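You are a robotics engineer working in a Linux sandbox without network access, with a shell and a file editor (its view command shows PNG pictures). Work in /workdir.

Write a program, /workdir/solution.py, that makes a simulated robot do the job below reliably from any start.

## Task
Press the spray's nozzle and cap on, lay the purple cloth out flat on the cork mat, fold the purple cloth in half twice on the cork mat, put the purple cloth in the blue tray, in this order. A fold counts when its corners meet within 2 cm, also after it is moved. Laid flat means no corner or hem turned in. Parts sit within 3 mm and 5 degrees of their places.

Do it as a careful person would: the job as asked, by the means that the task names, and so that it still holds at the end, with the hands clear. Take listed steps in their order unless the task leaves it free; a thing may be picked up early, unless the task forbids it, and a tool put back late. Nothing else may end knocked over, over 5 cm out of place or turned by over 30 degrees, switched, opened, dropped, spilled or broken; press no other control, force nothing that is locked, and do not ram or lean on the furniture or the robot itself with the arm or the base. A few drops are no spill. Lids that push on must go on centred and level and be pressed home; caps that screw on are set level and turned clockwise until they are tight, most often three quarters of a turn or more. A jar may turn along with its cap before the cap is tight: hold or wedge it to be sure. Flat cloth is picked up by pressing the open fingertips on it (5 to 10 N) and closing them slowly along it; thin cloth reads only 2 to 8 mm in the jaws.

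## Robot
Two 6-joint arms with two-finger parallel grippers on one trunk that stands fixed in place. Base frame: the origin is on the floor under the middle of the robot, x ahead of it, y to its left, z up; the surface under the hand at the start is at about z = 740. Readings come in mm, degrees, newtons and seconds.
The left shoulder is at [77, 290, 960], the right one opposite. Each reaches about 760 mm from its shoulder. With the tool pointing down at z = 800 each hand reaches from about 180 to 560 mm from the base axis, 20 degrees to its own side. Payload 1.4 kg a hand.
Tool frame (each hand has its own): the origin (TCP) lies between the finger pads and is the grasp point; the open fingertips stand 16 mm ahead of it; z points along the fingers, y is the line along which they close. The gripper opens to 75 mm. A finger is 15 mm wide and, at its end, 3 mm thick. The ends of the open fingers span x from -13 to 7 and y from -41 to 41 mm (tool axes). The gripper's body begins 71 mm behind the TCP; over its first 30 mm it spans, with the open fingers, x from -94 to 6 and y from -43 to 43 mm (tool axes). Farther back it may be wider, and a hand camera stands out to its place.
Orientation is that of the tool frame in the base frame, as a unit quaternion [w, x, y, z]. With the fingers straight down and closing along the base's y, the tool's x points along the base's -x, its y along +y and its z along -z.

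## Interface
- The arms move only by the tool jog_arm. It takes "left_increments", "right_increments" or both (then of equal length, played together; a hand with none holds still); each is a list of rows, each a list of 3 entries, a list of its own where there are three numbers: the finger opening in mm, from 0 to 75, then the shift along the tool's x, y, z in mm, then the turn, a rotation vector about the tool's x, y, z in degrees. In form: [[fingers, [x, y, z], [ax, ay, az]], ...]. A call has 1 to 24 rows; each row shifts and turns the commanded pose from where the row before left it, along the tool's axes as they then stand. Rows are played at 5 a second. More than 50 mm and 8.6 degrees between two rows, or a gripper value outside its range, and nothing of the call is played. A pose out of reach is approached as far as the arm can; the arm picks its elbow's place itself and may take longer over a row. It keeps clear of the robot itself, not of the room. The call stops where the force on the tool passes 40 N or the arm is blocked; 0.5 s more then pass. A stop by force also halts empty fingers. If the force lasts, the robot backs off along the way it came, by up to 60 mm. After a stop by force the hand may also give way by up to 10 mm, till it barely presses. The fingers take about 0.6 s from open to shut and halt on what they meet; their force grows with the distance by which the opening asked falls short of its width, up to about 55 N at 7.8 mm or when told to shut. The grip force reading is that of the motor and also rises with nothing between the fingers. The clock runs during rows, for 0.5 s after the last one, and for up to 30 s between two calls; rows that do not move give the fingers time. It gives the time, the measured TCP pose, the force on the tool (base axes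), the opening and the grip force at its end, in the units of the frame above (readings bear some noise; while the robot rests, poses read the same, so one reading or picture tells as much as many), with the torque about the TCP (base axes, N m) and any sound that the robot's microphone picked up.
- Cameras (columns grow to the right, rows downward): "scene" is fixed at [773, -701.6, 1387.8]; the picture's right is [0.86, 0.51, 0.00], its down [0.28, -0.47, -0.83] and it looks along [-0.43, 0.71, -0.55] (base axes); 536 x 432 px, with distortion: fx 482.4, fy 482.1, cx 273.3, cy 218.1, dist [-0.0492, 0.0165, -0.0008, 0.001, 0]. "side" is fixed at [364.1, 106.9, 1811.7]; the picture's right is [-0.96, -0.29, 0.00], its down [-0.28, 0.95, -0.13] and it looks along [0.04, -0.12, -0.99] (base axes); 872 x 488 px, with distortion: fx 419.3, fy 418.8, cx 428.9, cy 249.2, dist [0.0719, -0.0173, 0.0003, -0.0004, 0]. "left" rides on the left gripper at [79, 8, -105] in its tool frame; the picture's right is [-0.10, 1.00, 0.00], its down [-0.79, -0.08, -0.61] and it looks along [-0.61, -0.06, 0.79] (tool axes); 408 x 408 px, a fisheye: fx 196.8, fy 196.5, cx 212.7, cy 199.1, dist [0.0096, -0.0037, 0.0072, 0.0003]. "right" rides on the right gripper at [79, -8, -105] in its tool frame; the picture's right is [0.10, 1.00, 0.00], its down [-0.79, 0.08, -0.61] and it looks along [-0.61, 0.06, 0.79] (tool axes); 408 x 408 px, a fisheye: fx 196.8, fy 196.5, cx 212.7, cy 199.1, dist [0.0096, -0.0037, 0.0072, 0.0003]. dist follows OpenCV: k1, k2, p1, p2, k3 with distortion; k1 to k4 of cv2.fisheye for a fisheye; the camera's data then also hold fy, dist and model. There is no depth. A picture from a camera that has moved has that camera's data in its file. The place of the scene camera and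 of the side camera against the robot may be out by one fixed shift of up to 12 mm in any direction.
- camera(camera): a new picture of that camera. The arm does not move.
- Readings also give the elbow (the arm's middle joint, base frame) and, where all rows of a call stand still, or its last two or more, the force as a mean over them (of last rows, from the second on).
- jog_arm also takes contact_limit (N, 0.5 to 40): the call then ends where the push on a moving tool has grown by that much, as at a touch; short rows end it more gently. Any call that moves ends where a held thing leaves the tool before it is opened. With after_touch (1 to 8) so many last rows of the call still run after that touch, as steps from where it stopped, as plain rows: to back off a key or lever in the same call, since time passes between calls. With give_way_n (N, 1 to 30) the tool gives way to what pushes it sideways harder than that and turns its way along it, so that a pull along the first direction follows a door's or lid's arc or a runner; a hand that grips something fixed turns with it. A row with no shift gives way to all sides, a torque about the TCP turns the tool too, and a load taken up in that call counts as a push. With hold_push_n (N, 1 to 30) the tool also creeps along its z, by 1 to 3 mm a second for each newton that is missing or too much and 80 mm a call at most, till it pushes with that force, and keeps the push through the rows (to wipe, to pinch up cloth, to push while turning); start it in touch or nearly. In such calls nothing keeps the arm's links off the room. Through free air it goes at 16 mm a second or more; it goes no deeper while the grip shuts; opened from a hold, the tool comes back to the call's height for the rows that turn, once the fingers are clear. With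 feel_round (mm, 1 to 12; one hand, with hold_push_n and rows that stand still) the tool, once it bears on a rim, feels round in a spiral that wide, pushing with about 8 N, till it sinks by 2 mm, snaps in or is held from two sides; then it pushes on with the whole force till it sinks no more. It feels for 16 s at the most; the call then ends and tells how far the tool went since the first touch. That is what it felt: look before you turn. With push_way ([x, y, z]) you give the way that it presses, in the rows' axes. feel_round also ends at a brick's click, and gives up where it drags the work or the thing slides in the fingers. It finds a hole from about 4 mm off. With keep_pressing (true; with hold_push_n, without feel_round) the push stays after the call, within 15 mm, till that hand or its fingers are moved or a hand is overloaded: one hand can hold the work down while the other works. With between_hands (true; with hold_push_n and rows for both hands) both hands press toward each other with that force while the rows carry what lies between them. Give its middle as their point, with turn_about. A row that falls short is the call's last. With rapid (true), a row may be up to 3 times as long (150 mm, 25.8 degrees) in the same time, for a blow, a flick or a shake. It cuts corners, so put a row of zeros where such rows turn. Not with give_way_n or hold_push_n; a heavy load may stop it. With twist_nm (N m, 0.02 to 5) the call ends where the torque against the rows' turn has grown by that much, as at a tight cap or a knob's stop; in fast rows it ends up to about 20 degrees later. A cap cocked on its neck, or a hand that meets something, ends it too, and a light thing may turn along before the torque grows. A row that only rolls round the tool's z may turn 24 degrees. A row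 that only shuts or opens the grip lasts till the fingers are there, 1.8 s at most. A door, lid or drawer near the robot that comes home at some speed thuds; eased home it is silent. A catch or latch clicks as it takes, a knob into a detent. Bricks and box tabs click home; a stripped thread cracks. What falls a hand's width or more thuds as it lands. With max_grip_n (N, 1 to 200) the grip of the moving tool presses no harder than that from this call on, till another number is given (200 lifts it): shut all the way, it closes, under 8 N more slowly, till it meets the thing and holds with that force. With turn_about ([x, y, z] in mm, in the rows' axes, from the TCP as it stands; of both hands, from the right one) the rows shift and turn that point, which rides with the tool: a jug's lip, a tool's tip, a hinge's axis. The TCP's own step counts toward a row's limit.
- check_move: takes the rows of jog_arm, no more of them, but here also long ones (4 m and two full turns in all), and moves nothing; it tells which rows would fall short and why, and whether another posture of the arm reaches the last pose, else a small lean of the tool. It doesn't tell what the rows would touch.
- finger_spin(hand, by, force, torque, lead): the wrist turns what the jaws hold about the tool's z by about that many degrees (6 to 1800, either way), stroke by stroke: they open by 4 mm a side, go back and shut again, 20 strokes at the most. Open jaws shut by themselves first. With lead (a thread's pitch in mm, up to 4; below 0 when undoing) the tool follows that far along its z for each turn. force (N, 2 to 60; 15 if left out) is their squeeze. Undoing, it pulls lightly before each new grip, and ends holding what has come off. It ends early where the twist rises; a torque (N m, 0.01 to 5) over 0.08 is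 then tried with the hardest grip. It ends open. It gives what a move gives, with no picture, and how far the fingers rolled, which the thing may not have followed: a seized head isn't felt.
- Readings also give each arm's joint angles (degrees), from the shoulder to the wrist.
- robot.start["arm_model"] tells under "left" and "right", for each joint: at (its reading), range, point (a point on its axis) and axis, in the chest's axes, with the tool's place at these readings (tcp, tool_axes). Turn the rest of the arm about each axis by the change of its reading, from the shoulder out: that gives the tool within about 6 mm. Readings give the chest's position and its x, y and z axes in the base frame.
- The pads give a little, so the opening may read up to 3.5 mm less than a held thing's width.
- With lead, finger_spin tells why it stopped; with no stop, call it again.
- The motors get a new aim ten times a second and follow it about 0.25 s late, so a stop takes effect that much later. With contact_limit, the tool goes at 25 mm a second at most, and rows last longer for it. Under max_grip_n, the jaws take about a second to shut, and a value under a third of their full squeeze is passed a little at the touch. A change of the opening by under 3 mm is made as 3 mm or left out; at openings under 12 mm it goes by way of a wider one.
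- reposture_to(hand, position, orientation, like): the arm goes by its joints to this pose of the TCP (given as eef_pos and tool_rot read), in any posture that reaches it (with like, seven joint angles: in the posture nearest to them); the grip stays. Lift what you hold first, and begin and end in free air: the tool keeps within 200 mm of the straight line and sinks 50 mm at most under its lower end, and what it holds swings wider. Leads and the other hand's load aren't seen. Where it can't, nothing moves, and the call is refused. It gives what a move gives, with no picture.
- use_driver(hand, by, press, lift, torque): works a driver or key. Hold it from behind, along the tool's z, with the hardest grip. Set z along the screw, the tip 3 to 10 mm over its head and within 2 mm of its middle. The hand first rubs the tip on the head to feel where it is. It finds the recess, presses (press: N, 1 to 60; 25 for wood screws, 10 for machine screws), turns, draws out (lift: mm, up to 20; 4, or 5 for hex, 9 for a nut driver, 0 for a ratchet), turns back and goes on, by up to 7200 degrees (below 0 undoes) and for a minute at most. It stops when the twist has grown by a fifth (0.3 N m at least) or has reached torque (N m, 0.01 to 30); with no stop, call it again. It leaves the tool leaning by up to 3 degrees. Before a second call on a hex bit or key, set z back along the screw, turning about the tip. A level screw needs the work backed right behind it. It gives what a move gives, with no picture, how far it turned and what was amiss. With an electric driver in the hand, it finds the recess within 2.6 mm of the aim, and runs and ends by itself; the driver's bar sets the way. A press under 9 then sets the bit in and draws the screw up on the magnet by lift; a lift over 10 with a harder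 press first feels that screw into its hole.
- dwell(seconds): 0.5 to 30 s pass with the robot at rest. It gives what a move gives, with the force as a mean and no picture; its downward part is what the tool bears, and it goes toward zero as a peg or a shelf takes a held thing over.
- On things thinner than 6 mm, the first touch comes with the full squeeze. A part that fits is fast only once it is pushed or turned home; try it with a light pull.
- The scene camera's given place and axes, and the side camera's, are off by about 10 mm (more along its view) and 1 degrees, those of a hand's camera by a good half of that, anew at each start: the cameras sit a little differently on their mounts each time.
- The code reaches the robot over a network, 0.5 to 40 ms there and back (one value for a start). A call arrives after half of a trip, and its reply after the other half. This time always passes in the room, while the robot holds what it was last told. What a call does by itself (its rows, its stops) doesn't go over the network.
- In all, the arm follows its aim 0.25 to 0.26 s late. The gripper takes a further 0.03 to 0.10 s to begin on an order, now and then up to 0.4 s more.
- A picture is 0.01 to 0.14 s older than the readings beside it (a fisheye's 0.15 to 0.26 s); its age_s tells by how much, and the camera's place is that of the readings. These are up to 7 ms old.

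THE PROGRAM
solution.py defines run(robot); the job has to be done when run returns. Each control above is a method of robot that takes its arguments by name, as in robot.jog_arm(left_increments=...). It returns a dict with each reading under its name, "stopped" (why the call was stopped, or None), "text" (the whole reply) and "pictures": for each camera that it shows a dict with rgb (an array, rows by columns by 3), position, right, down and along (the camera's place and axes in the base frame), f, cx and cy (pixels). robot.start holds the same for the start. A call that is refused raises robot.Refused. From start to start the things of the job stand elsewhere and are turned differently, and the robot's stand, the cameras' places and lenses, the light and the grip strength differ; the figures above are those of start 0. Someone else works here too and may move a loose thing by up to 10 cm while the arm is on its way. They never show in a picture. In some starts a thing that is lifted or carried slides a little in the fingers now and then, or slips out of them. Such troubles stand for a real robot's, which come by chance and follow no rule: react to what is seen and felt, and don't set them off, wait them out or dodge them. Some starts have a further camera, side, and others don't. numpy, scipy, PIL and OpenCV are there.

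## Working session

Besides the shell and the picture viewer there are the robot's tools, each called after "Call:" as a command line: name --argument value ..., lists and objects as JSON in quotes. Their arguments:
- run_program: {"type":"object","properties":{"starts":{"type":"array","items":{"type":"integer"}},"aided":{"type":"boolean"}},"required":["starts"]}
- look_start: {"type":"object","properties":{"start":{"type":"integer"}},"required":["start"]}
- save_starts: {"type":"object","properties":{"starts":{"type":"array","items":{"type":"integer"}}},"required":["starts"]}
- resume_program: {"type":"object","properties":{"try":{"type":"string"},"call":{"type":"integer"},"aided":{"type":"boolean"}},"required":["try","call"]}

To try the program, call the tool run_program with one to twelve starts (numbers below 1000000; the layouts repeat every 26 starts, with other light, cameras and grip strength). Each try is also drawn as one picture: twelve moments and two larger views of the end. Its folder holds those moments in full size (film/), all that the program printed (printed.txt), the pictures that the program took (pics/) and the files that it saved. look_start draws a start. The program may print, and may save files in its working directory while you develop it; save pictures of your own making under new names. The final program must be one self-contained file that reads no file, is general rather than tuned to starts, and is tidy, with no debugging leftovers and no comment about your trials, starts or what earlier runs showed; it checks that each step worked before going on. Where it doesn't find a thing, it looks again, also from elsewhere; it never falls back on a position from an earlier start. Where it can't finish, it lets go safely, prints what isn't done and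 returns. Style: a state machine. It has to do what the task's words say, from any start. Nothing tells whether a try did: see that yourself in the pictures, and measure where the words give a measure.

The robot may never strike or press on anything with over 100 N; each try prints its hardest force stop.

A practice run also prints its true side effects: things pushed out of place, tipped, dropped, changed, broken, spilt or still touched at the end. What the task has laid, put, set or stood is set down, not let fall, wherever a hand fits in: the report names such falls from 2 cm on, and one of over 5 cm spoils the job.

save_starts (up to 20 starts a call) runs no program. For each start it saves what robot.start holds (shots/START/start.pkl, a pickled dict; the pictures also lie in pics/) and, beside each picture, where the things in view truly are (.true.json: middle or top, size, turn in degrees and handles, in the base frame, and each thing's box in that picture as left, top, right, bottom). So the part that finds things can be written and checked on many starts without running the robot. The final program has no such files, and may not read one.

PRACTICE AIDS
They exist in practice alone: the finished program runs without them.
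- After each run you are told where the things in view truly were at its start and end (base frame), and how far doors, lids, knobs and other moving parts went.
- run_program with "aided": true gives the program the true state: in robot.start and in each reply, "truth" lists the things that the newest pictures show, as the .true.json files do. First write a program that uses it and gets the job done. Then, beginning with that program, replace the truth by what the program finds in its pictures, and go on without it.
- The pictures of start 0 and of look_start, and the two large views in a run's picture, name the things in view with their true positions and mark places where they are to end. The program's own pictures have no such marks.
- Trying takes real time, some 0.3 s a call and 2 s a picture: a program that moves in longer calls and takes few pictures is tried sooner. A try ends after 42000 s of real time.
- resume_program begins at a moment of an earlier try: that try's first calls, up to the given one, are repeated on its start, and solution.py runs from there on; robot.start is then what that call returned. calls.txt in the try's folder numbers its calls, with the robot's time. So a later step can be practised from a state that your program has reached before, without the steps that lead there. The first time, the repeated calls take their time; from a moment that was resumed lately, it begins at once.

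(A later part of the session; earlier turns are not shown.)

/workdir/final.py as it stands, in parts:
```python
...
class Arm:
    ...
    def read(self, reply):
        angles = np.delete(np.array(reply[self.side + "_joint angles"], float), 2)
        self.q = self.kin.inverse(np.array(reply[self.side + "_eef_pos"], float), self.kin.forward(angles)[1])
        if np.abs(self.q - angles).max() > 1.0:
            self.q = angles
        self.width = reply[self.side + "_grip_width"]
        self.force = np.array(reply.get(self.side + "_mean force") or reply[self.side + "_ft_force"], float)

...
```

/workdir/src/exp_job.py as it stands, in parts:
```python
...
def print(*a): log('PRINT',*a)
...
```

View /workdir/view/f306.jpg

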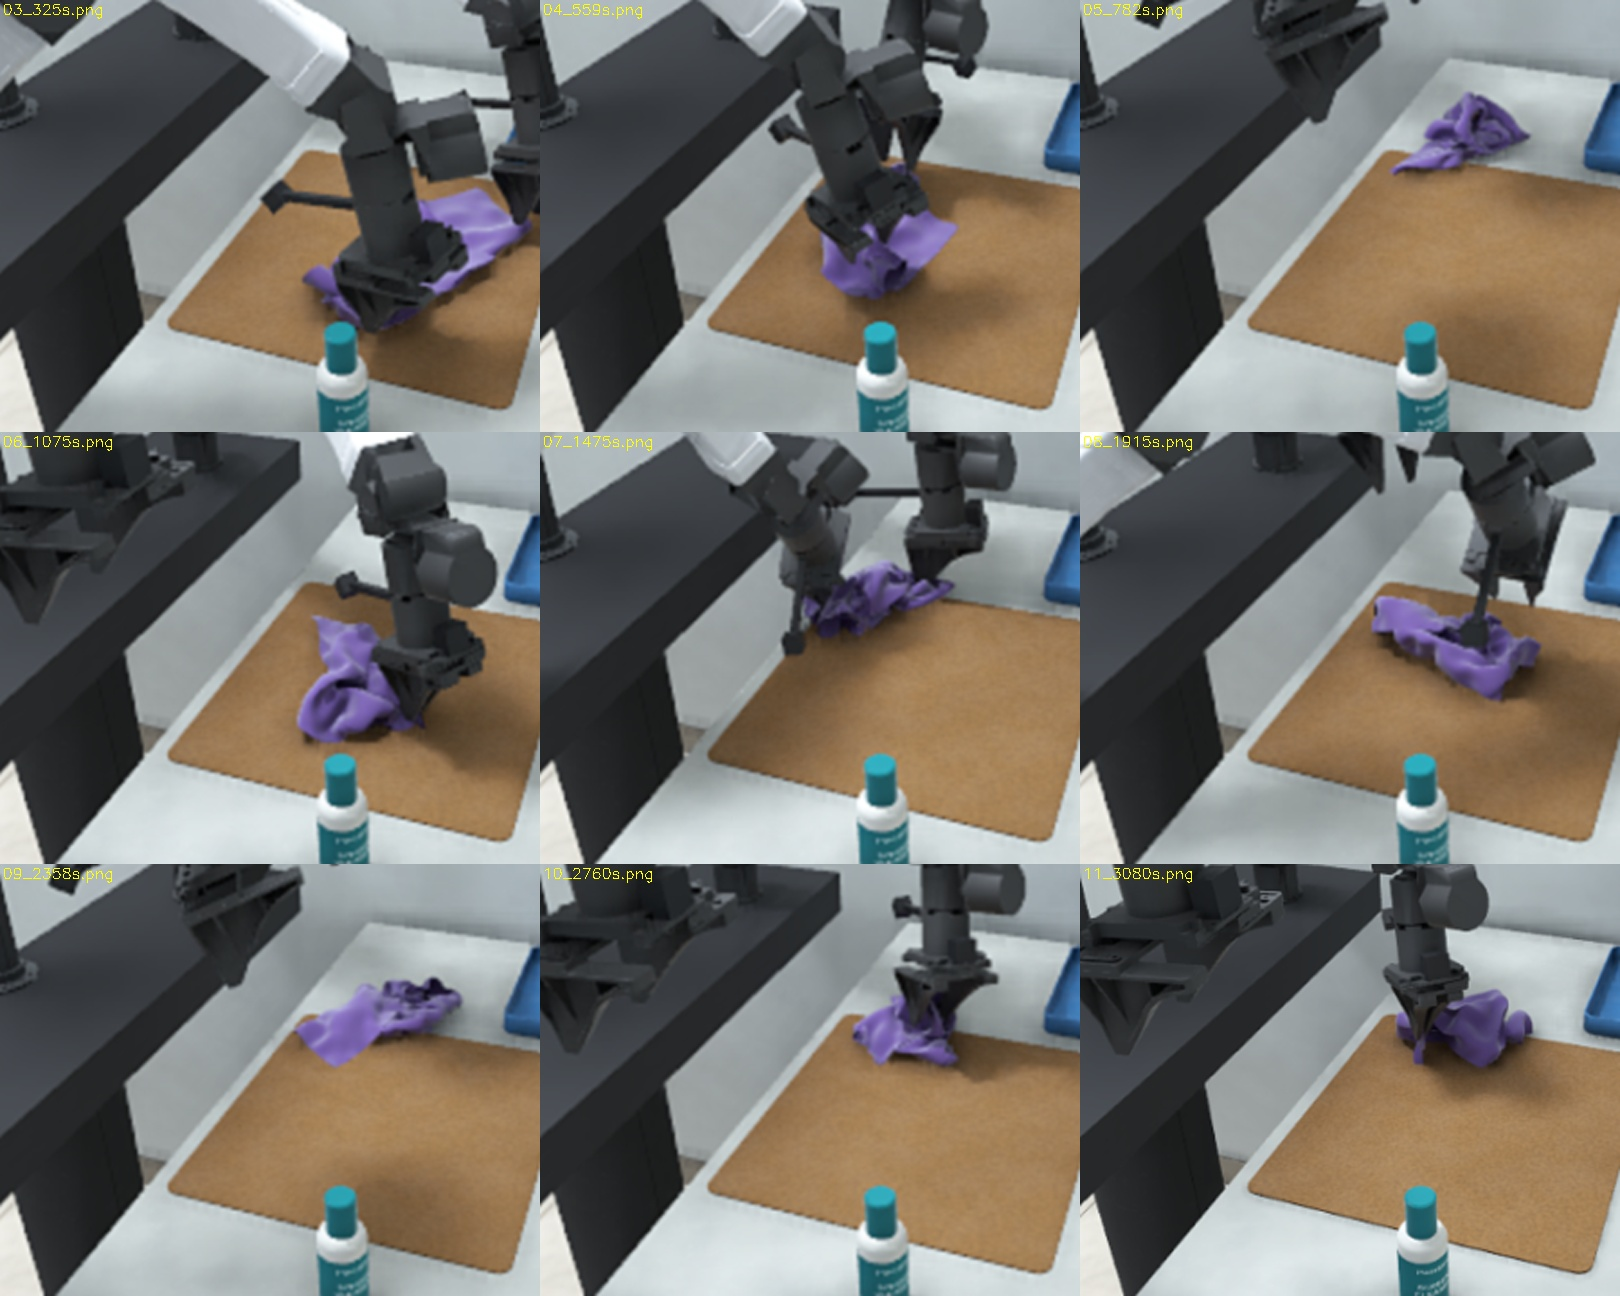

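View /workdir/view/148_start304.jpg

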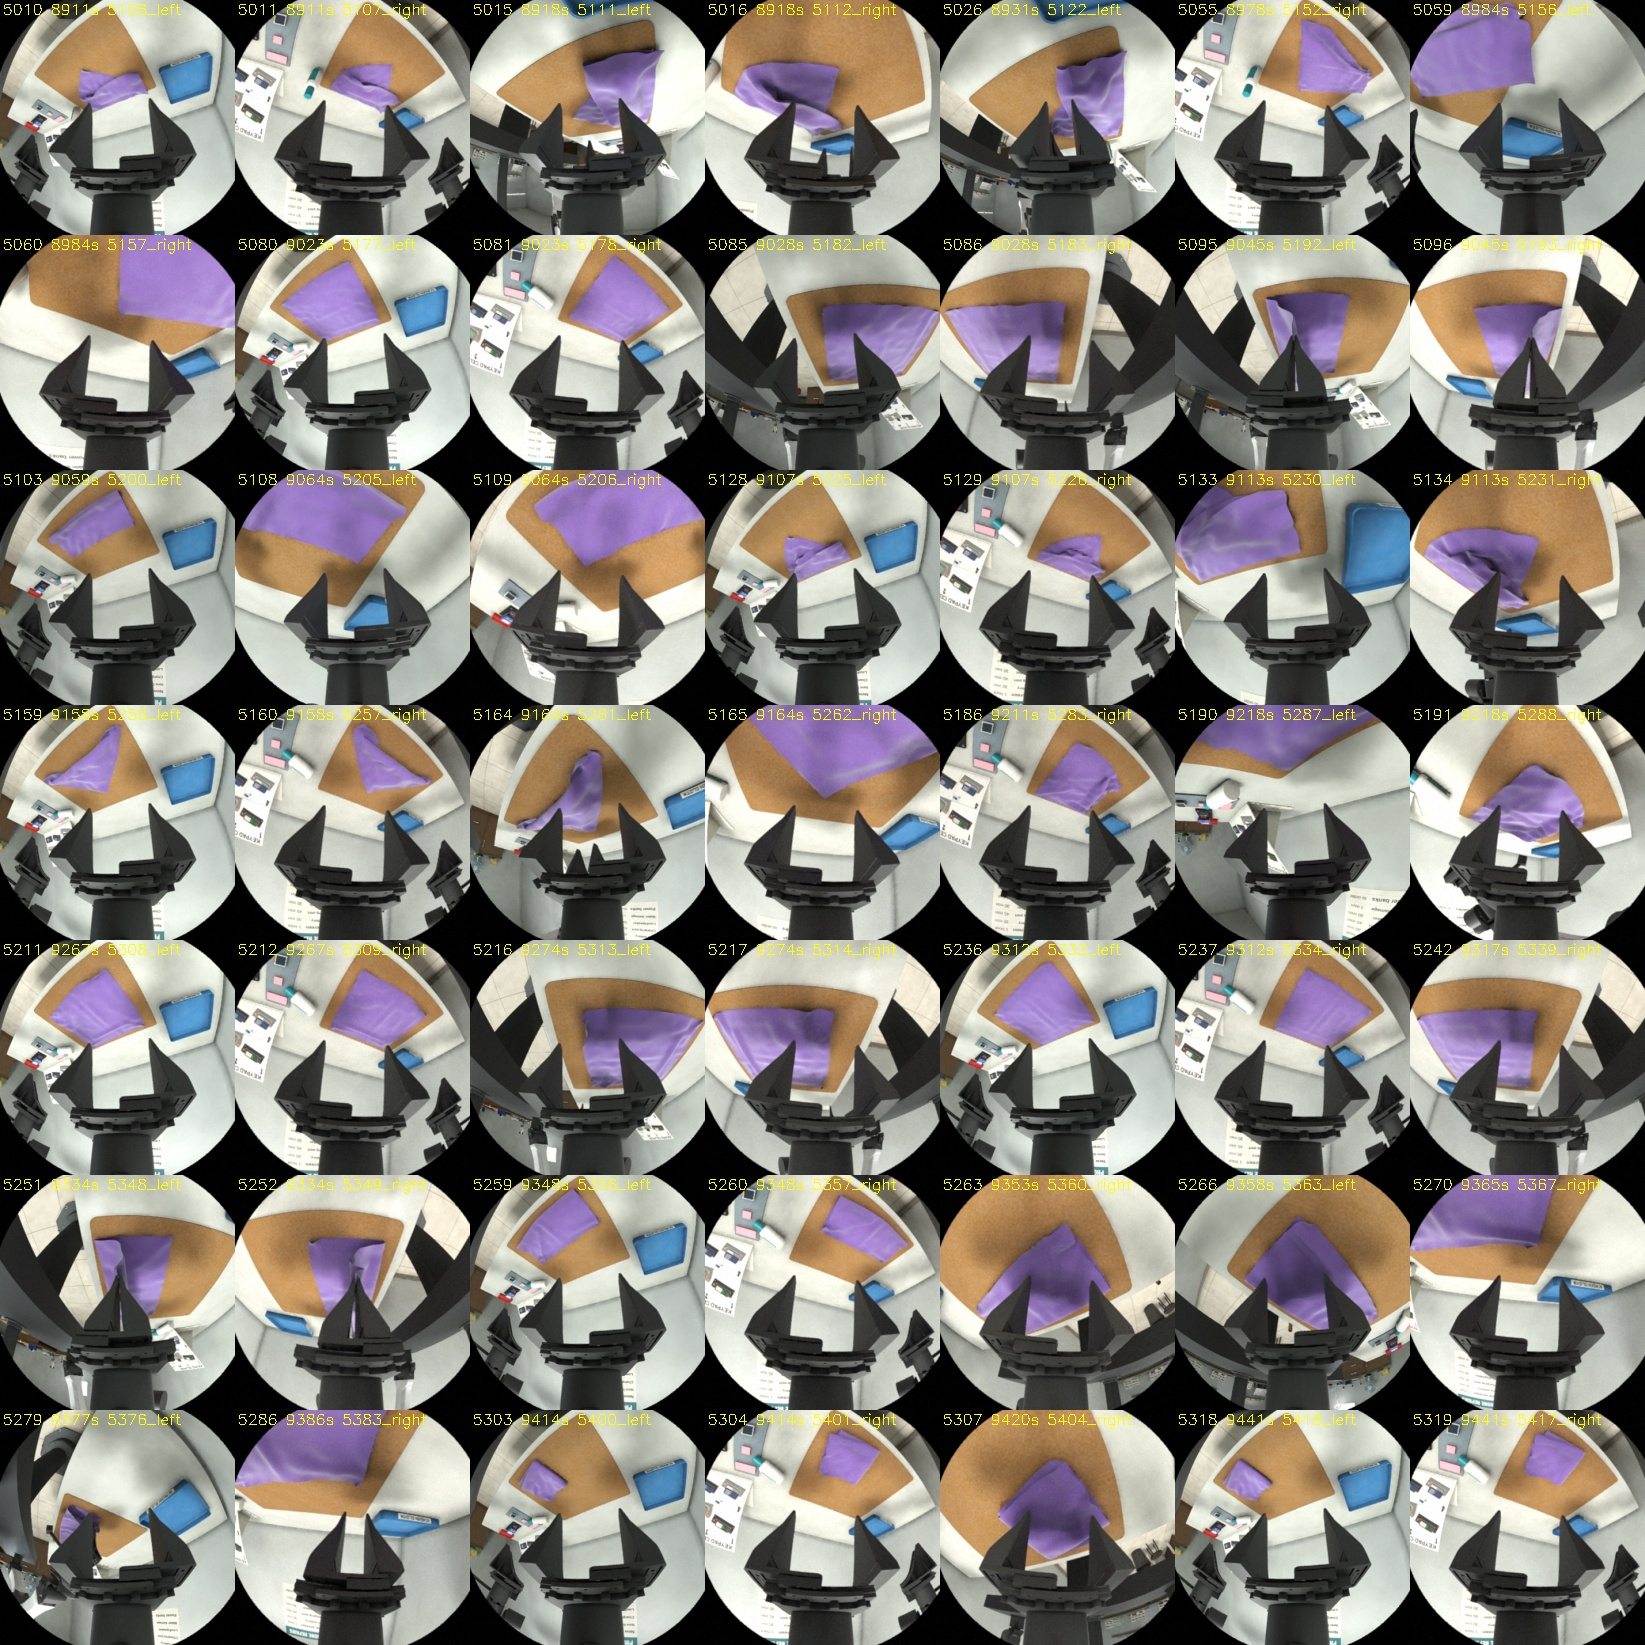

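```bash
cd /workdir && grep -c "passed its limit" runs/*/printed.txt | awk -F: '$2>0' | sort -t/ -k2 -n | tail -30 | tr '\n' ' '; echo; python3 - <<'E'
import glob,collections
tot=collections.Counter()
for f in glob.glob('runs/*/calls.txt'):
    try:
        l=open(f).read().strip().split('\n')[-1].split(); tot[int(f.split('/')[1].split('_')[0])//10]+=float(l[1])
    except Exception as e: pass
print(sorted((k,int(v)) for k,v in tot.items()))
E
cat tools/fake.py; cat tools/sp.py; cat tools/dev.sh; for p in 5156_left 5157_right 5152_right; do cat runs/148_start304/pics/$p.json | cut -c1-170; echo; done
```

```text
runs/148_start304/printed.txt:1 runs/148_start306/printed.txt:128 
[(0, 2096), (1, 4792), (2, 13508), (3, 8808), (4, 14434), (5, 4174), (6, 4054), (7, 4283), (8, 4127), (9, 25618), (10, 12386), (11, 62404), (12, 3503), (13, 25270), (14, 120664)]
# kinematic stand-in robot with a flat painted cloth, for catching code errors and unreachable plans
exec(open('/workdir/tools/ck.py').read())
class Fake:
    class Refused(Exception): pass
    def __init__(s,n,poly):
        s.start=pickle.load(open(f'/workdir/shots/{n}/start.pkl','rb')); s.start.pop('truth',None)
        import json
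        s.mat=np.array([t for t in json.load(open(f'/workdir/shots/{n}/pics/000_scene.true.json'))['things'] if 'cork' in t['name']][0]['top'])
        s.poly=poly; s.t=0; s.kin={};s.pose={};s.mount={};s.w={}; s.bad=0
        for a in('left','right'):
            s.kin[a]=Kinematics(s.start['arm_model'][a],s.start['chest position'])
            s.pose[a]=s.kin[a].forward(np.delete(np.array(s.start[a+'_joint angles']),2)); v=_View(s.start['pictures'][a])
            p,A=s.pose[a]; s.mount[a]=A.T@(v.origin-p),A.T@v.axes; s.w[a]=75.
    def jog_arm(s,**k):
        for a in s.kin:
            for g,d,r in k.get(a+'_increments',[]):
                assert norm(np.array(d))<=50 and norm(np.array(r))<=8.6
                p,A=s.pose[a]; s.pose[a]=p+A@d,A@from_rotvec(r); s.w[a]=max(g,2.5) if s.pose[a][0][2]<800 or s.w[a]==2.5 else g
                m=s.kin[a].margin(s.kin[a].inverse(*s.pose[a]))
                if m<-2 and s.bad<s.t: s.bad=s.t+20; print('   FAKE out of reach',a,s.pose[a][0],round(m,1))
            if 'hold_push_n' in k and a+'_increments' in k: s.pose[a]=tip_pose(at_height(tip_of(s.pose[a]),745),s.pose[a][1])
        s.t+=.5+.2*max(len(k.get(a+'_increments',[])) for a in s.kin)
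        r=dict(t=s.t,stopped=None,text='')
        for a in s.kin:
            r.update({a+'_joint angles':np.insert(s.kin[a].inverse(*s.pose[a]),2,0),a+'_eef_pos':s.pose[a][0],a+'_grip_width':s.w[a],a+'_ft_force':[0,0,0]})
        return r
    def camera(s,camera):
        pic=dict(s.start['pictures'][camera])
        if camera in s.kin:
            p,A=s.pose[camera]; R=A@s.mount[camera][1]; pic.update(position=p+A@s.mount[camera][0],right=R[:,0],down=R[:,1],along=R[:,2])
        v=_View(pic); h,w=v.image.shape[:2]; P=v.on_plane(np.stack(np.meshgrid(np.arange(0,w,.5)-.25,np.arange(0,h,.5)-.25),-1),743)[...,:2]-s.mat[:2]
        im=np.full(P.shape[:2]+(3,),190,np.uint8); im[(np.abs(P)<MAT_HALF).all(-1)]=(170,122,78)
        for poly,col in ((np.array([[85,220],[305,220],[305,440],[85,440]]),(60,110,180)),(np.array(s.poly),(150,110,195))):
            M=np.zeros((1600,1600),np.uint8); cv2.fillPoly(M,[np.int32(poly[:,::-1]+800)],1); I=np.clip(np.round(P+800),0,1599).astype(int); im[M[I[...,0],I[...,1]]>0]=col
        pic['rgb']=cv2.resize(im,(w,h),interpolation=cv2.INTER_AREA); return dict(pictures={camera:pic})
def make(n,poly):
    f=Fake(n,poly); W[0]=w=Wrap(f); job=Job(w); w.rig=job.rig; job.loose=[]
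    job.rig.mat=Mat(f.mat,0.); b=[float(x) for x in open('/workdir/tools/bo').read().split('\n')[n].split()]; job.bottle=Bottle(vec(*b,783.5)); job.shun_bottle(8.)
    for a in job.rig.arms: a.empty=1.2; a.model.x[:]=0; a.model.learn=lambda *k:None
    glide(job.rig,{a:home(a) for a in job.rig.arms})
    return f,job
def step(state):
    t=time.process_time()
    try: nxt=state()
    except Failed as e: print('FAILED',state.__name__,e); return None
    print('>>',state.__name__,'->',nxt and nxt.__name__,'cpu',round(time.process_time()-t,1)); return nxt
os.chdir('/tmp')
import re,glob,sys,numpy as np,pickle
def load(runs):
  S=[]
  for r in runs:
    for d in sorted(glob.glob(f'/workdir/runs/{r}_*')):
      cur=None; last=None; st=None; seq=[]
      for l in open(d+'/dev.txt'):
        n=int(re.match(r'\[(\d+)',l)[1]) if l[0]=='[' else 0
        m=re.search(r'STATE (\w+) (\S+)',l)
        if m:
            st=m[1]
            if last is not None and 'next' not in last: last['next']=st
            if st in('spread_cloth','open_strip','open_square','fetch_cloth'): cur=dict(kind=st,t=float(m[2]),before=last,n=n,name=d.split('/')[-1],fail=None); seq.append(cur)
        m=re.search(r'QUAD (\w+) area (\S+) sides \[(.*?)\] gaps \[(.*?)\] wob (\S+)',l)
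        if m:
            last=dict(tag=m[1],area=float(m[2]),sides=np.array(m[3].split(),float),gaps=np.array(m[4].split(),float),wob=float(m[5]),n=n)
            if cur and 'after' not in cur: cur['after']=last
        m=re.search(r'TRUE (\w+) (\S+) top (\S+) sides \[(.*?)\] z \[(.*?)\]',l)
        if m: last.update(open=float(m[2]),ts=np.array(m[4].split(),float),z=np.array(m[5].split(),float))
        if cur and 'after' not in cur:
            if 'FAILED' in l: cur['fail']=l.split('FAILED')[1].strip()[:60]
            if '   rake' in l: cur['how']='E'
            if '   pinch' in l: cur['how']='P'
            m=re.search(r'tension (\S+) (\S+) (\S+)',l)
            if m: cur['w']=float(m[2])
            m=re.search(r'   laid (\S+) (\S+) (\S+) (\S+) \[',l)
            if m: cur.update(way=float(m[1]),turn=float(m[2]),w0=float(m[3]))
            if 'grips' in l or 'mark' in l: cur['mark']=l.strip()
      S.append(seq)
  return S
if __name__=='__main__':
  for seq in load(sys.argv[1:]):
    if not seq: continue
    print(seq[0]['name'][9:],end=': ')
    for s in seq:
        a=s.get('after'); 
        if not a: continue
        k={'spread_cloth':'','open_strip':'S','open_square':'Q','fetch_cloth':'F'}[s['kind']]
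        print(k+(s.get('how','?') if k in('','S') else '')+{1:'>',-1:'<',None:''}[s.get('way')]+('%d'%s['w'] if 'w' in s else '')+('!' if s['fail'] else '')+':%d'%(100*a['area']),end=' ')
        if a.get('next')=='fold_first': print('|',end=' ')
    print()
#!/bin/bash
# usage: dev.sh "python settings"   (dev build of the state machine)
cd /workdir; (cat src/kin.py src/view.py src/calib.py src/arm.py src/plan.py src/parts.py src/spray.py src/clothsee.py src/cloth.py src/fold.py src/pile.py src/job.py src/main.py src/dev.py src/exp_base.py src/exp_job.py src/exp_fold3.py src/exp_fold4.py src/exp_fold5.py $EXTRA; echo "STOP=();CHECK=()"; echo "$1") > solution.py; python3 -m py_compile solution.py
{"position": [312.1, 187.1, 915.3], "right": [-0.5239, 0.8517, -0.0108], "down": [0.5263, 0.3338, 0.782], "along": [0.6697, 0.404, -0.6231], "f": 196.8, "cx": 212.7, "cy"

{"position": [437.9, -54.5, 888.7], "right": [-0.486, 0.8737, -0.0215], "down": [0.3936, 0.2406, 0.8873], "along": [0.7803, 0.4228, -0.4607], "f": 196.8, "cx": 212.7, "cy

{"position": [251.5, -167.4, 1075.2], "right": [-0.4747, 0.88, -0.0132], "down": [0.4328, 0.2464, 0.8672], "along": [0.7664, 0.406, -0.4978], "f": 196.8, "cx": 212.7, "cy
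```

```bash
cd /workdir && sed -n '1,140p' src/fold.py
```

```text
# ---------------------------------------------------------------- folding and stowing
# For a fold, corners are taken by their edges, led over an arc and laid on the other corners.

class Hold:
    """A corner of the cloth, from which one edge runs along a way and the other to a side.

    To take it, one finger pins the cloth at a depth and an inset while the other rakes the edge that lies across the way toward it.
    The hand's yaw is chosen so that it can afterwards come back by a turn."""

    DEPTH, INSET, OUTSIDE = 21.0, 14.0, 10.0

    def __init__(self, corner, way, side, depth=DEPTH, inset=INSET, turn=0.0):
        self.corner, self.way, self.side = corner, way, side
        self.depth, self.inset, self.turn = depth, inset, turn

    @classmethod
    def on(cls, quad, way, side, *place):
        """The hold at that corner of a quadrangle whose edges run nearest to a way and a side."""
        axis = np.abs(unit(quad.ways) @ way).argmax() % 2
        line = unit(quad.ways[axis] - quad.ways[axis + 2])
        way = line * np.sign(line @ way)
        side = np.cross(UP, way) * np.sign(np.cross(UP, way) @ side)
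        return cls(quad.corners[(quad.corners @ (way + side)).argmin()], way, side, *place)

    @property
    def pin(self):
        return self.corner + self.way * self.depth + self.side * self.inset

    def grid(self, onward, aside, z=MAT_Z + 2.0):
        """Points at distances from the corner; rows run along the way."""
        return at_height(self.corner, z) + onward[:, None, None] * self.way + aside[None, :, None] * self.side

    def sight(self, views, sideways=True, reach=70.0):
        """Put the corner where views show it, within reach of where it was taken to be."""
        steps = np.arange(-reach, reach + 20.0)
        grid = self.grid(steps, steps)
        cloth, ground = (np.max([view.sample(kind(view.image), grid) for view in views], axis=0) for kind in (purple, bare))
        patches = blobs(ndimage.binary_opening((cloth > 0.5) & (ground < 0.5), iterations=2), 400)
        if not patches:
            raise Failed("the cloth's corner is not to be seen")
        cells = np.argwhere(patches[0])
        tip, edges = cells[cells.sum(1).argmin()], []
        for axis in (0, 1):
            lines = np.arange(tip[1 - axis] + 6, min(tip[1 - axis] + 30, len(steps)))
            edges.append(np.median(patches[0].argmax(axis)[lines]) if len(lines) else tip[axis])
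        onward, aside = (tip + edges) / 2.0 + steps[0] - 0.5
        self.corner = self.corner + onward * self.way + aside * self.side * sideways
        tag(views[-1], 'corner'); log('   corner', ints([onward, aside]), at_corner(self))


def rake_postures(holds):
    """Postures with level jaws that close along the holds' ways."""
    tilts = np.arange(-35.0, 56.0, 2.5)
    options = {arm: np.vstack([tool_axes(np.full_like(tilts, heading(hold.way) + turn), tilts) for turn in (-90.0, 90.0)])
               for arm, hold in holds.items()}
    yaws = {arm: heading(-options[arm][..., 0]) for arm in holds}
    spots = {arm: hold.pin - hold.way * hold.depth * 0.7 for arm, hold in holds.items()}
    costs = {arm: np.tile((tilts - 12.0) ** 2 / 40.0, 2) + 0.2 * np.abs(wrap(yaws[arm] - outward(arm, hold.pin)))
             + 1000.0 * (np.abs(wrap(yaws[arm] - hold.turn + arm.kin.sign * 25.0)) > 105.0)
             + 1000.0 * (arm.rig.tray.beside(spots[arm]) < 28.0) for arm, hold in holds.items()}
    return spots, *best_postures(spots, options, costs, (0.0, 60.0))


def slide(rig, holds, postures, openings, push, clear, dip, leads):
    """Press the fingertips down from a clear height, one on each pin, and slide the other, a dip lower, through openings.

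    The hand leads against the finger's friction, and presses less where the jaws are nearly shut."""
    def pose(arm, opening, height, ahead=0.0, share=1.0):
        way = holds[arm].way
        axes = from_rotvec(np.cross(way, UP) * np.degrees(share * dip / max(opening, 16.0))) @ postures[arm]
        return tip_pose(holds[arm].pin + way * (ahead - opening / 2.0) + UP * (height - dip / 2.0), axes)

    def command(arm, goal, force):
        give = arm.kin.deflection(arm.q, arm.LINK_GIVE + arm.MOTOR_GIVE) * -force
        (point, axes), (aim, aim_axes) = hovers[arm], arm.aimed
        return goal[0] + aim - point + give[:3], from_rotvec(give[3:]) @ aim_axes @ axes.T @ goal[1]

    hovers = {arm: pose(arm, openings[0], clear) for arm in holds}
    rig.play({arm: path(arm.aimed, hovers[arm], 15.0) + [None] for arm in holds}, dict.fromkeys(holds, openings[:1]))
    for _ in range(2):
        settle(rig, hovers)
    rows = [(openings[0], height, 0.0, 1.0, 0.0) for height in np.arange(clear - 7.0, 3.0, -7.0)]
    rows += [(openings[0], 2.0, 0.0, 1.0, push * share) for share in (0.0, 0.5, 1.0, 1.0, 1.0)]
    for k, opening in enumerate(openings[1:]):
        share = np.interp(opening, (4.0, 16.0), (0.25, 1.0))
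        rows.append((opening, 2.0, leads[0] * min(k + 1, 3) * share + leads[1] * min(k + 1, 6) / 6.0, share, push * share))
    rows += rows[-1:] * 3
    poses, done = {arm: [command(arm, pose(arm, *row[:4]), row[4]) for row in rows] for arm in holds}, 0
    while done < len(rows):
        done += slip_row(rig.play({arm: poses[arm][done:] for arm in holds}, dict.fromkeys(holds, [row[0] for row in rows[done:]]),
                                  exact=True, max_grip_n=200.0)) or len(rows)
    log('   rake', [(arm.side[0], h.depth, yt(postures[arm]), ints(rot(2, -heading(h.way)) @ (tip_of(arm.pose) - h.pin)), arm.width, round(arm.force[2])) for arm, h in holds.items()])


def take(rig, seen, holds, layers=1):
    """Look at corners from close by, take them and lift them a little. A hand that gets nothing tries again, farther in."""
    push, dip, leads, slack = (7.0, 1.3, (2.0, 0.0), 0.0) if layers == 1 else (20.0, 1.6, (3.0, 4.0), 8.0)
    empty = holds
    for views in (seen.views, [], []):
        spots, postures, cost = rake_postures(empty)
        if cost > 1000.0:
            raise Failed("the cloth's corners are out of reach")
        for arm, view in hover(rig, seen, spots, postures).items():
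            holds[arm].sight(views + [view], bool(views), 28.0 if views else 45.0)
        openings = np.linspace(max(hold.depth for hold in empty.values()) + Hold.OUTSIDE, SHUT, 10)
        slide(rig, empty, postures, openings, push, 14.0, dip, leads)
        rig.play({arm: path(arm.pose, (arm.point + UP * 14.0 + hold.way * slack, arm.axes)) for arm, hold in empty.items()})
        held('taken', holds)
        empty = {arm: hold for arm, hold in holds.items() if arm not in holding(rig, FIRM)}
        if not empty:
            return
        for arm, hold in empty.items():
            arm.fingers(30.0, 3)
            hold.depth += 4.0
    raise Failed("the fingers did not get the cloth")


def let_fall(rig, ways, opening, heights, sweep=0.0):
    """Open the jaws forward along ways, level them, and sweep on, so that the rear finger lays the held edges over.

    The heights, over the mat, are that of the sweep and the least for the front finger."""
    plans = {}
    for arm, way in ways.items():
        start, first = tip_of(arm.aimed), arm.aimed[1]
        front = first[:, 1] * np.sign(first[:, 1] @ way)
        lean = -np.degrees(np.arcsin(front[2]))
        rows = [(width, 0.0, 0.0) for width in np.linspace(SHUT, opening, 5)[1:]] + [(opening, share, 0.0) for share in (0.25, 0.5, 0.75, 1.0)]
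        rows += [(opening, 1.0, onward) for onward in np.linspace(0.0, sweep, 7)[1:]] * (sweep > 0.0)
        plans[arm] = []
        for width, share, onward in rows:
            turn = leaning(np.eye(3), way, -share * np.clip(lean, 0.0, 33.0))
            reach = turn @ front * width
            rear = max(start[2] + share * (MAT_Z + heights[0] - start[2]) * (sweep > 0.0), MAT_Z + heights[1] - reach[2])
            plans[arm].append(tip_pose(at_height(start, rear) + way * onward + reach / 2.0, turn @ first))
    rig.play(plans, dict.fromkeys(ways, [row[0] for row in rows]))
    rise(rig, list(ways), UP * 50.0)
```

```bash
cd /workdir && grep -c "passed its limit" runs/1[1-4]*/dev.txt | awk -F: '$2>0' | tr '\n' ' '; echo; grep -n "^class Nozzle" -A12 src/parts.py; grep -n "^class Cap" -A8 src/parts.py; grep -n "^class Bottle" -A10 src/parts.py; grep -n "def misalign" -A12 src/dev.py src/exp_*.py | head -30; for d in runs/14[0-3]_* runs/13[5-9]_*; do [ -f $d/dev.txt ] && echo -n "${d#runs/}: " && awk '/RESULT nozzle/{exit} /   push |touched|pushed|misal/{ $1=""; printf "%s;", $0}' $d/dev.txt | sed -E 's/TRUTH[^;]*;//g; s/  */ /g' | cut -c1-260 && echo; done | grep -v '^$' | head -70
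```

```text
runs/114_start21/dev.txt:1 runs/116_start28/dev.txt:3 runs/117_start15/dev.txt:9 runs/142_start32/dev.txt:2 
174:class Nozzle(Fitting):
175-    name, radius, length, bore, rim, dark, enough, least, favour = "nozzle", 7.0, 16.0, 2.5, 4.5, 0.43, 0.6, 0.35, 1.08
176-    entry, guided, seat, hold, grip = 112.0, 109.0, 106.3, 3.5, 55.0
177-    colour = staticmethod(black)
178-
179-
180-class Cap(Fitting):
181-    name, radius, length, bore, rim, dark, enough, least, favour = "cap", 13.0, 36.0, 12.0, 11.6, 0.72, 0.65, 0.4, 1.0
182-    entry, guided, seat, hold, grip = 116.0, 101.0, 92.0, 16.0, 30.0
183-    colour = staticmethod(teal)
180:class Cap(Fitting):
181-    name, radius, length, bore, rim, dark, enough, least, favour = "cap", 13.0, 36.0, 12.0, 11.6, 0.72, 0.65, 0.4, 1.0
182-    entry, guided, seat, hold, grip = 116.0, 101.0, 92.0, 16.0, 30.0
183-    colour = staticmethod(teal)
122:class Bottle(Cylinder):
123-    """The bottle, known by its label."""
124-
125-    name, radius, length, height, enough, least = "bottle", 21.2, 60.5, 43.5, 0.29, 0.15
126-    colour, attitudes, favour, solid = staticmethod(teal), [UP], 1.0, False
127-
128-    @property
129-    def foot(self):
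130-        return self.centre - UP * self.height
131-
132-    @property
src/exp_job.py:5:def misalign(arm,held,bottle):
src/exp_job.py-6-    if MATTRUE[0] is None: return
src/exp_job.py-7-    believed=arm.point+arm.axes@held.centre-bottle.centre; true=tw(held.name)-tw('bottle')+UP*13.5
src/exp_job.py-8-    e=true-believed; a=unit(np.cross(arm.axes[:,1],UP))
src/exp_job.py-9-    log('   MISALIGN ahead',round(e@a,1),'side',round(e@arm.axes[:,1],1),'z',round(e[2],1),yt(arm.axes))
src/exp_job.py-10-def print(*a): log('PRINT',*a)
src/exp_job.py-11-def experiment(w,rig,extra):
src/exp_job.py-12-    G=globals(); wall0=__import__('time').monotonic()
src/exp_job.py-13-    if rig is None: job=Job(w); w.rig=job.rig; name='calibrate'
src/exp_job.py-14-    else: job,name=extra
src/exp_job.py-15-    name=(rig and G.get('FORCE')) or name
src/exp_job.py-16-    state=getattr(job,name); next_variant()
src/exp_job.py-17-    if rig is not None and getattr(job,'bottle',None) is None and not job.loose: job.bottle=Bottle(tw('bottle')-UP*13.5)
140_start54:  push (-24, 11) -139.37; touched -0.18; pushed 0.0 18.75 -6.35 -0.83 True; pushed [('nozzle', [291.3, -271.7, 854.0], 5.0, 1), ('bottle', [291.3, -271.7, 797.0], -51.0, 0)];
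140_start56:  push (80, 17) -0.36; touched 2.15; pushed -0.0 20.91 -3.14 4.71 False; pushed [('nozzle', [522.1, -270.1, 861.0], 152.0, 0), ('bottle', [522.2, -274.1, 797.0], 98.0, 0)]; touched 0.42; pushed -2.0 17.1 -8.06 -1.94 True; pushed [('nozzle', [522.2, -274.1, 854.
140_start59:  push (-5, 10) -104.73; touched -0.71; pushed 0.0 17.75 -7.44 -2.45 True; pushed [('nozzle', [503.5, -301.7, 854.0], 76.0, 1), ('bottle', [503.5, -301.7, 797.0], -22.0, 0)];
140_start60:  push (-39, 16) 59.07; touched 0.3; pushed 0.0 19.04 -7.95 -1.95 True; pushed [('nozzle', [432.6, -329.8, 854.0], -93.0, 1), ('bottle', [432.6, -329.8, 797.0], 146.0, 0)];
140_start61:  push (39, 10) -76.88; touched -1.11; pushed 0.0 16.0 -6.55 -1.96 True; pushed [('nozzle', [403.7, -405.1, 854.0], 81.0, 1), ('bottle', [403.7, -405.1, 797.0], 3.0, 0)];
140_start63:  push (-5, 20) 76.05;
140_start64:  push (49, 10) -32.3; push (49, 10) -30.34; touched -1.07; pushed 0.0 13.09 -5.67 -1.03 True; pushed [('nozzle', [425.8, -268.7, 854.0], -139.0, 0), ('bottle', [425.8, -268.7, 797.0], 59.0, 0)];
140_start66:  push (-100, 15) 17.58; touched 0.22; pushed 0.0 17.61 -7.37 -1.45 True; pushed [('nozzle', [407.1, -342.0, 854.0], 113.0, 1), ('bottle', [408.1, -342.0, 797.0], 106.0, 0)];
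140_start71:  push (-19, 38) 165.91; touched -13.03; pushed 0.0 7.42 -10.87 -18.2 False; pushed [('nozzle', [673.4, -311.6, 844.0], 55.0, 52), ('bottle', [662.4, -307.6, 800.0], -100.0, 15)]; touched 5.37; pushed 2.0 15.59 -26.85 -15.78 False; pushed [('nozzle', [682.4, -3
140_start72:  push (60, 10) -52.09; push (29, 10) -52.21; touched -0.49; pushed 0.0 13.09 -5.6 -0.39 True; pushed [('nozzle', [487.0, -231.6, 855.0], 53.0, 1), ('bottle', [487.0, -231.6, 797.0], 52.0, 0)];
140_start74:  push (9, 10) -89.21; touched -1.69; pushed 0.0 17.06 -6.73 -2.72 True; pushed [('nozzle', [433.4, -359.0, 854.0], 163.0, 2), ('bottle', [433.4, -359.0, 797.0], 11.0, 0)];
140_start76:  push (-19, 2) 80.61; touched 1.41; pushed 0.0 18.82 -3.47 3.64 False; pushed [('nozzle', [494.3, -285.4, 861.0], -75.0, 0), ('bottle', [492.3, -285.4, 797.0], 170.0, 0)]; touched -0.9; pushed 2.0 14.22 -7.26 -2.46 True; pushed [('nozzle', [494.3, -285.4, 854.
141_start54: 
141_start56: 
141_start59: 
141_start60: 
141_start63:  push (-5, 20) 79.68; touched 1.12; pushed 0.0 19.53 -6.07 0.75 False; pushed [('nozzle', [598.5, -296.7, 861.0], -54.0, 0), ('bottle', [596.5, -295.8, 797.0], 165.0, 0)]; touched -1.02; pushed 2.0 14.11 -8.79 -4.12 True; pushed [('nozzle', [596.6, -296.8, 855
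141_start64: 
141_start67: 
141_start70: 
141_start72: 
141_start76: 
141_start78: 
141_start91: 
142_start26:  push (94, 15) -162.08; touched -1.05; pushed 0.0 13.35 -6.51 -1.87 True; pushed [('nozzle', [476.3, -256.2, 854.0], 161.0, 1), ('bottle', [476.3, -256.2, 797.0], -74.0, 0)];
142_start27:  push (-50, 11) 64.44; touched -0.48; pushed 0.0 12.34 -7.24 -2.02 True; pushed [('nozzle', [487.7, -274.1, 854.0], 35.0, 0), ('bottle', [487.7, -274.1, 797.0], 156.0, 0)];
142_start29:  push (14, 10) 169.64; touched -1.41; pushed 0.0 13.95 -5.48 -1.19 True; pushed [('nozzle', [360.7, -407.5, 855.0], -62.0, 1), ('bottle', [360.7, -407.5, 797.0], -98.0, 0)];
142_start31:  push (-49, 10) 38.16; touched -0.38; pushed 0.0 17.23 -7.19 -1.87 True; pushed [('nozzle', [430.8, -295.8, 854.0], 128.0, 1), ('bottle', [430.8, -295.8, 797.0], 128.0, 0)];
142_start32:  push (10, 28) -73.87; touched 4.89; pushed -0.0 19.5 -6.77 3.82 False; pushed [('nozzle', [593.0, -285.9, 861.0], -50.0, 1), ('bottle', [590.0, -287.9, 797.0], 13.0, 0)]; touched 2.49; pushed -2.0 18.91 -11.17 -2.98 True; pushed [('nozzle', [588.0, -284.9, 85
142_start36:  push (30, 3) -140.03; touched -0.74; pushed 0.0 19.4 -7.5 -2.54 True; pushed [('nozzle', [462.7, -271.8, 854.0], 122.0, 2), ('bottle', [462.7, -271.8, 797.0], -55.0, 0)];
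142_start39:  push (-19, 11) 139.74; touched -1.34; pushed 0.0 13.01 -6.87 -2.51 True; pushed [('nozzle', [482.4, -333.1, 854.0], -52.0, 1), ('bottle', [482.4, -333.1, 797.0], -126.0, 0)];
142_start41:  push (34, 10) -48.88; touched -0.74; pushed 0.0 19.92 -8.5 -3.54 True; pushed [('nozzle', [502.8, -320.0, 854.0], -123.0, 0), ('bottle', [502.8, -320.0, 797.0], 51.0, 0)];
142_start42:  push (74, 8) -14.28; touched -1.59; pushed 0.0 14.07 -6.28 -2.17 True; pushed [('nozzle', [429.9, -252.5, 855.0], 140.0, 1), ('bottle', [429.9, -252.5, 797.0], 76.0, 0)];
142_start43:  push (-14, 10) -169.22; touched -1.31; pushed 0.0 15.03 -5.97 -1.58 True; pushed [('nozzle', [395.8, -369.1, 855.0], 85.0, 0), ('bottle', [395.8, -369.1, 797.0], -82.0, 0)];
142_start45:  push (9, 38) 171.26; touched -11.43; pushed 0.0 15.07 -0.89 -6.61 False; pushed [('nozzle', [686.5, -320.1, 862.0], 112.0, 3), ('bottle', [683.5, -322.1, 797.0], -100.0, 2)]; touched -11.4; pushed 2.0 11.57 -0.32 -6.02 False; pushed [('nozzle', [683.5, -321.1
142_start47:  push (-100, 15) 14.28; touched -1.28; pushed 0.0 13.47 -6.28 -1.87 True; pushed [('nozzle', [469.6, -354.2, 854.0], 150.0, 1), ('bottle', [468.6, -354.2, 797.0], 105.0, 0)];
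143_start100:  push (-10, 10) -90.3; push (-4, 10) -90.78; touched -0.82; pushed 0.0 18.42 -7.13 -2.25 True; pushed [('nozzle', [421.1, -369.4, 854.0], 148.0, 0), ('bottle', [421.1, -369.4, 797.0], 12.0, 0)];
143_start103:  push (24, 20) -146.82; touched -0.0; pushed 0.0 17.72 -10.04 -4.35 True; pushed [('nozzle', [559.7, -262.4, 854.0], 85.0, 1), ('bottle', [559.7, -262.4, 797.0], -57.0, 0)];
143_start80:  push (45, 10) -140.35; touched -1.37; pushed 0.0 12.23 -4.92 -0.59 True; pushed [('nozzle', [303.5, -291.2, 855.0], 98.0, 0), ('bottle', [303.5, -291.2, 797.0], -51.0, 0)];
143_start82:  push (75, 15) -3.45; touched 2.89; pushed -0.0 20.7 -3.72 4.87 False; pushed [('nozzle', [496.9, -273.7, 861.0], 145.0, 1), ('bottle', [496.9, -276.7, 797.0], 98.0, 0)]; touched 2.25; pushed -2.0 20.53 -2.94 5.01 False; pushed [('nozzle', [495.9, -274.7, 861.
143_start85:  push (39, 10) -105.29; touched -0.09; pushed 0.0 14.68 -6.93 -1.32 True; pushed [('nozzle', [493.2, -287.3, 854.0], -61.0, 0), ('bottle', [493.2, -287.3, 797.0], -22.0, 0)];
143_start86:  push (-44, 16) 52.48; touched -0.72; pushed 0.0 15.02 -6.49 -1.51 True; pushed [('nozzle', [427.5, -316.5, 854.0], -100.0, 2), ('bottle', [427.5, -316.5, 797.0], 146.0, 0)];
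143_start87:  push (-10, 10) -89.69; touched -1.24; pushed 0.0 18.98 -7.04 -2.59 True; pushed [('nozzle', [410.5, -402.1, 854.0], 20.0, 1), ('bottle', [410.5, -402.1, 797.0], 3.0, 0)];
143_start89:  push (-25, 23) 73.93; touched -0.65; pushed 0.0 20.49 -6.57 -1.52 False; pushed [('nozzle', [585.4, -263.9, 861.0], -75.0, 1), ('bottle', [584.4, -263.9, 797.0], 165.0, 0)]; touched -3.87; pushed 2.0 14.61 -7.93 -6.1 True; pushed [('nozzle', [582.4, -264.9, 8
143_start90:  push (49, 10) -31.58; push (109, 10) -31.16; touched -0.97; pushed 0.0 16.41 -6.21 -1.48 True; pushed [('nozzle', [423.3, -284.9, 855.0], -98.0, 1), ('bottle', [423.4, -285.9, 797.0], 59.0, 0)];
143_start92:  push (-85, 20) 17.74; touched 3.16; pushed -0.0 20.48 -3.42 5.44 False; pushed [('nozzle', [405.7, -351.8, 861.0], -177.0, 0), ('bottle', [405.6, -349.8, 797.0], 107.0, 0)]; touched 0.15; pushed -2.0 14.75 -5.55 0.29 True; pushed [('nozzle', [404.6, -350.8, 8
143_start96:  push (49, 18) -87.34; touched 0.45; pushed 0.0 17.13 -9.75 -3.6 True; pushed [('nozzle', [551.8, -177.9, 854.0], 55.0, 0), ('bottle', [551.8, -177.9, 797.0], 0.0, 0)];
143_start98:  push (64, 10) -40.12; touched -0.23; pushed 0.0 17.02 -8.17 -2.7 True; pushed [('nozzle', [468.4, -237.1, 854.0], 138.0, 1), ('bottle', [467.4, -237.1, 797.0], 52.0, 0)];
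136_start37: 
137_start37: 
138_start37: 
139_start0: 
139_start1: 
139_start10: 
139_start13: 
139_start17: 
139_start18: 
139_start2: 
139_start21: 
139_start23: 
139_start3: 
139_start5: 
139_start6: 
```

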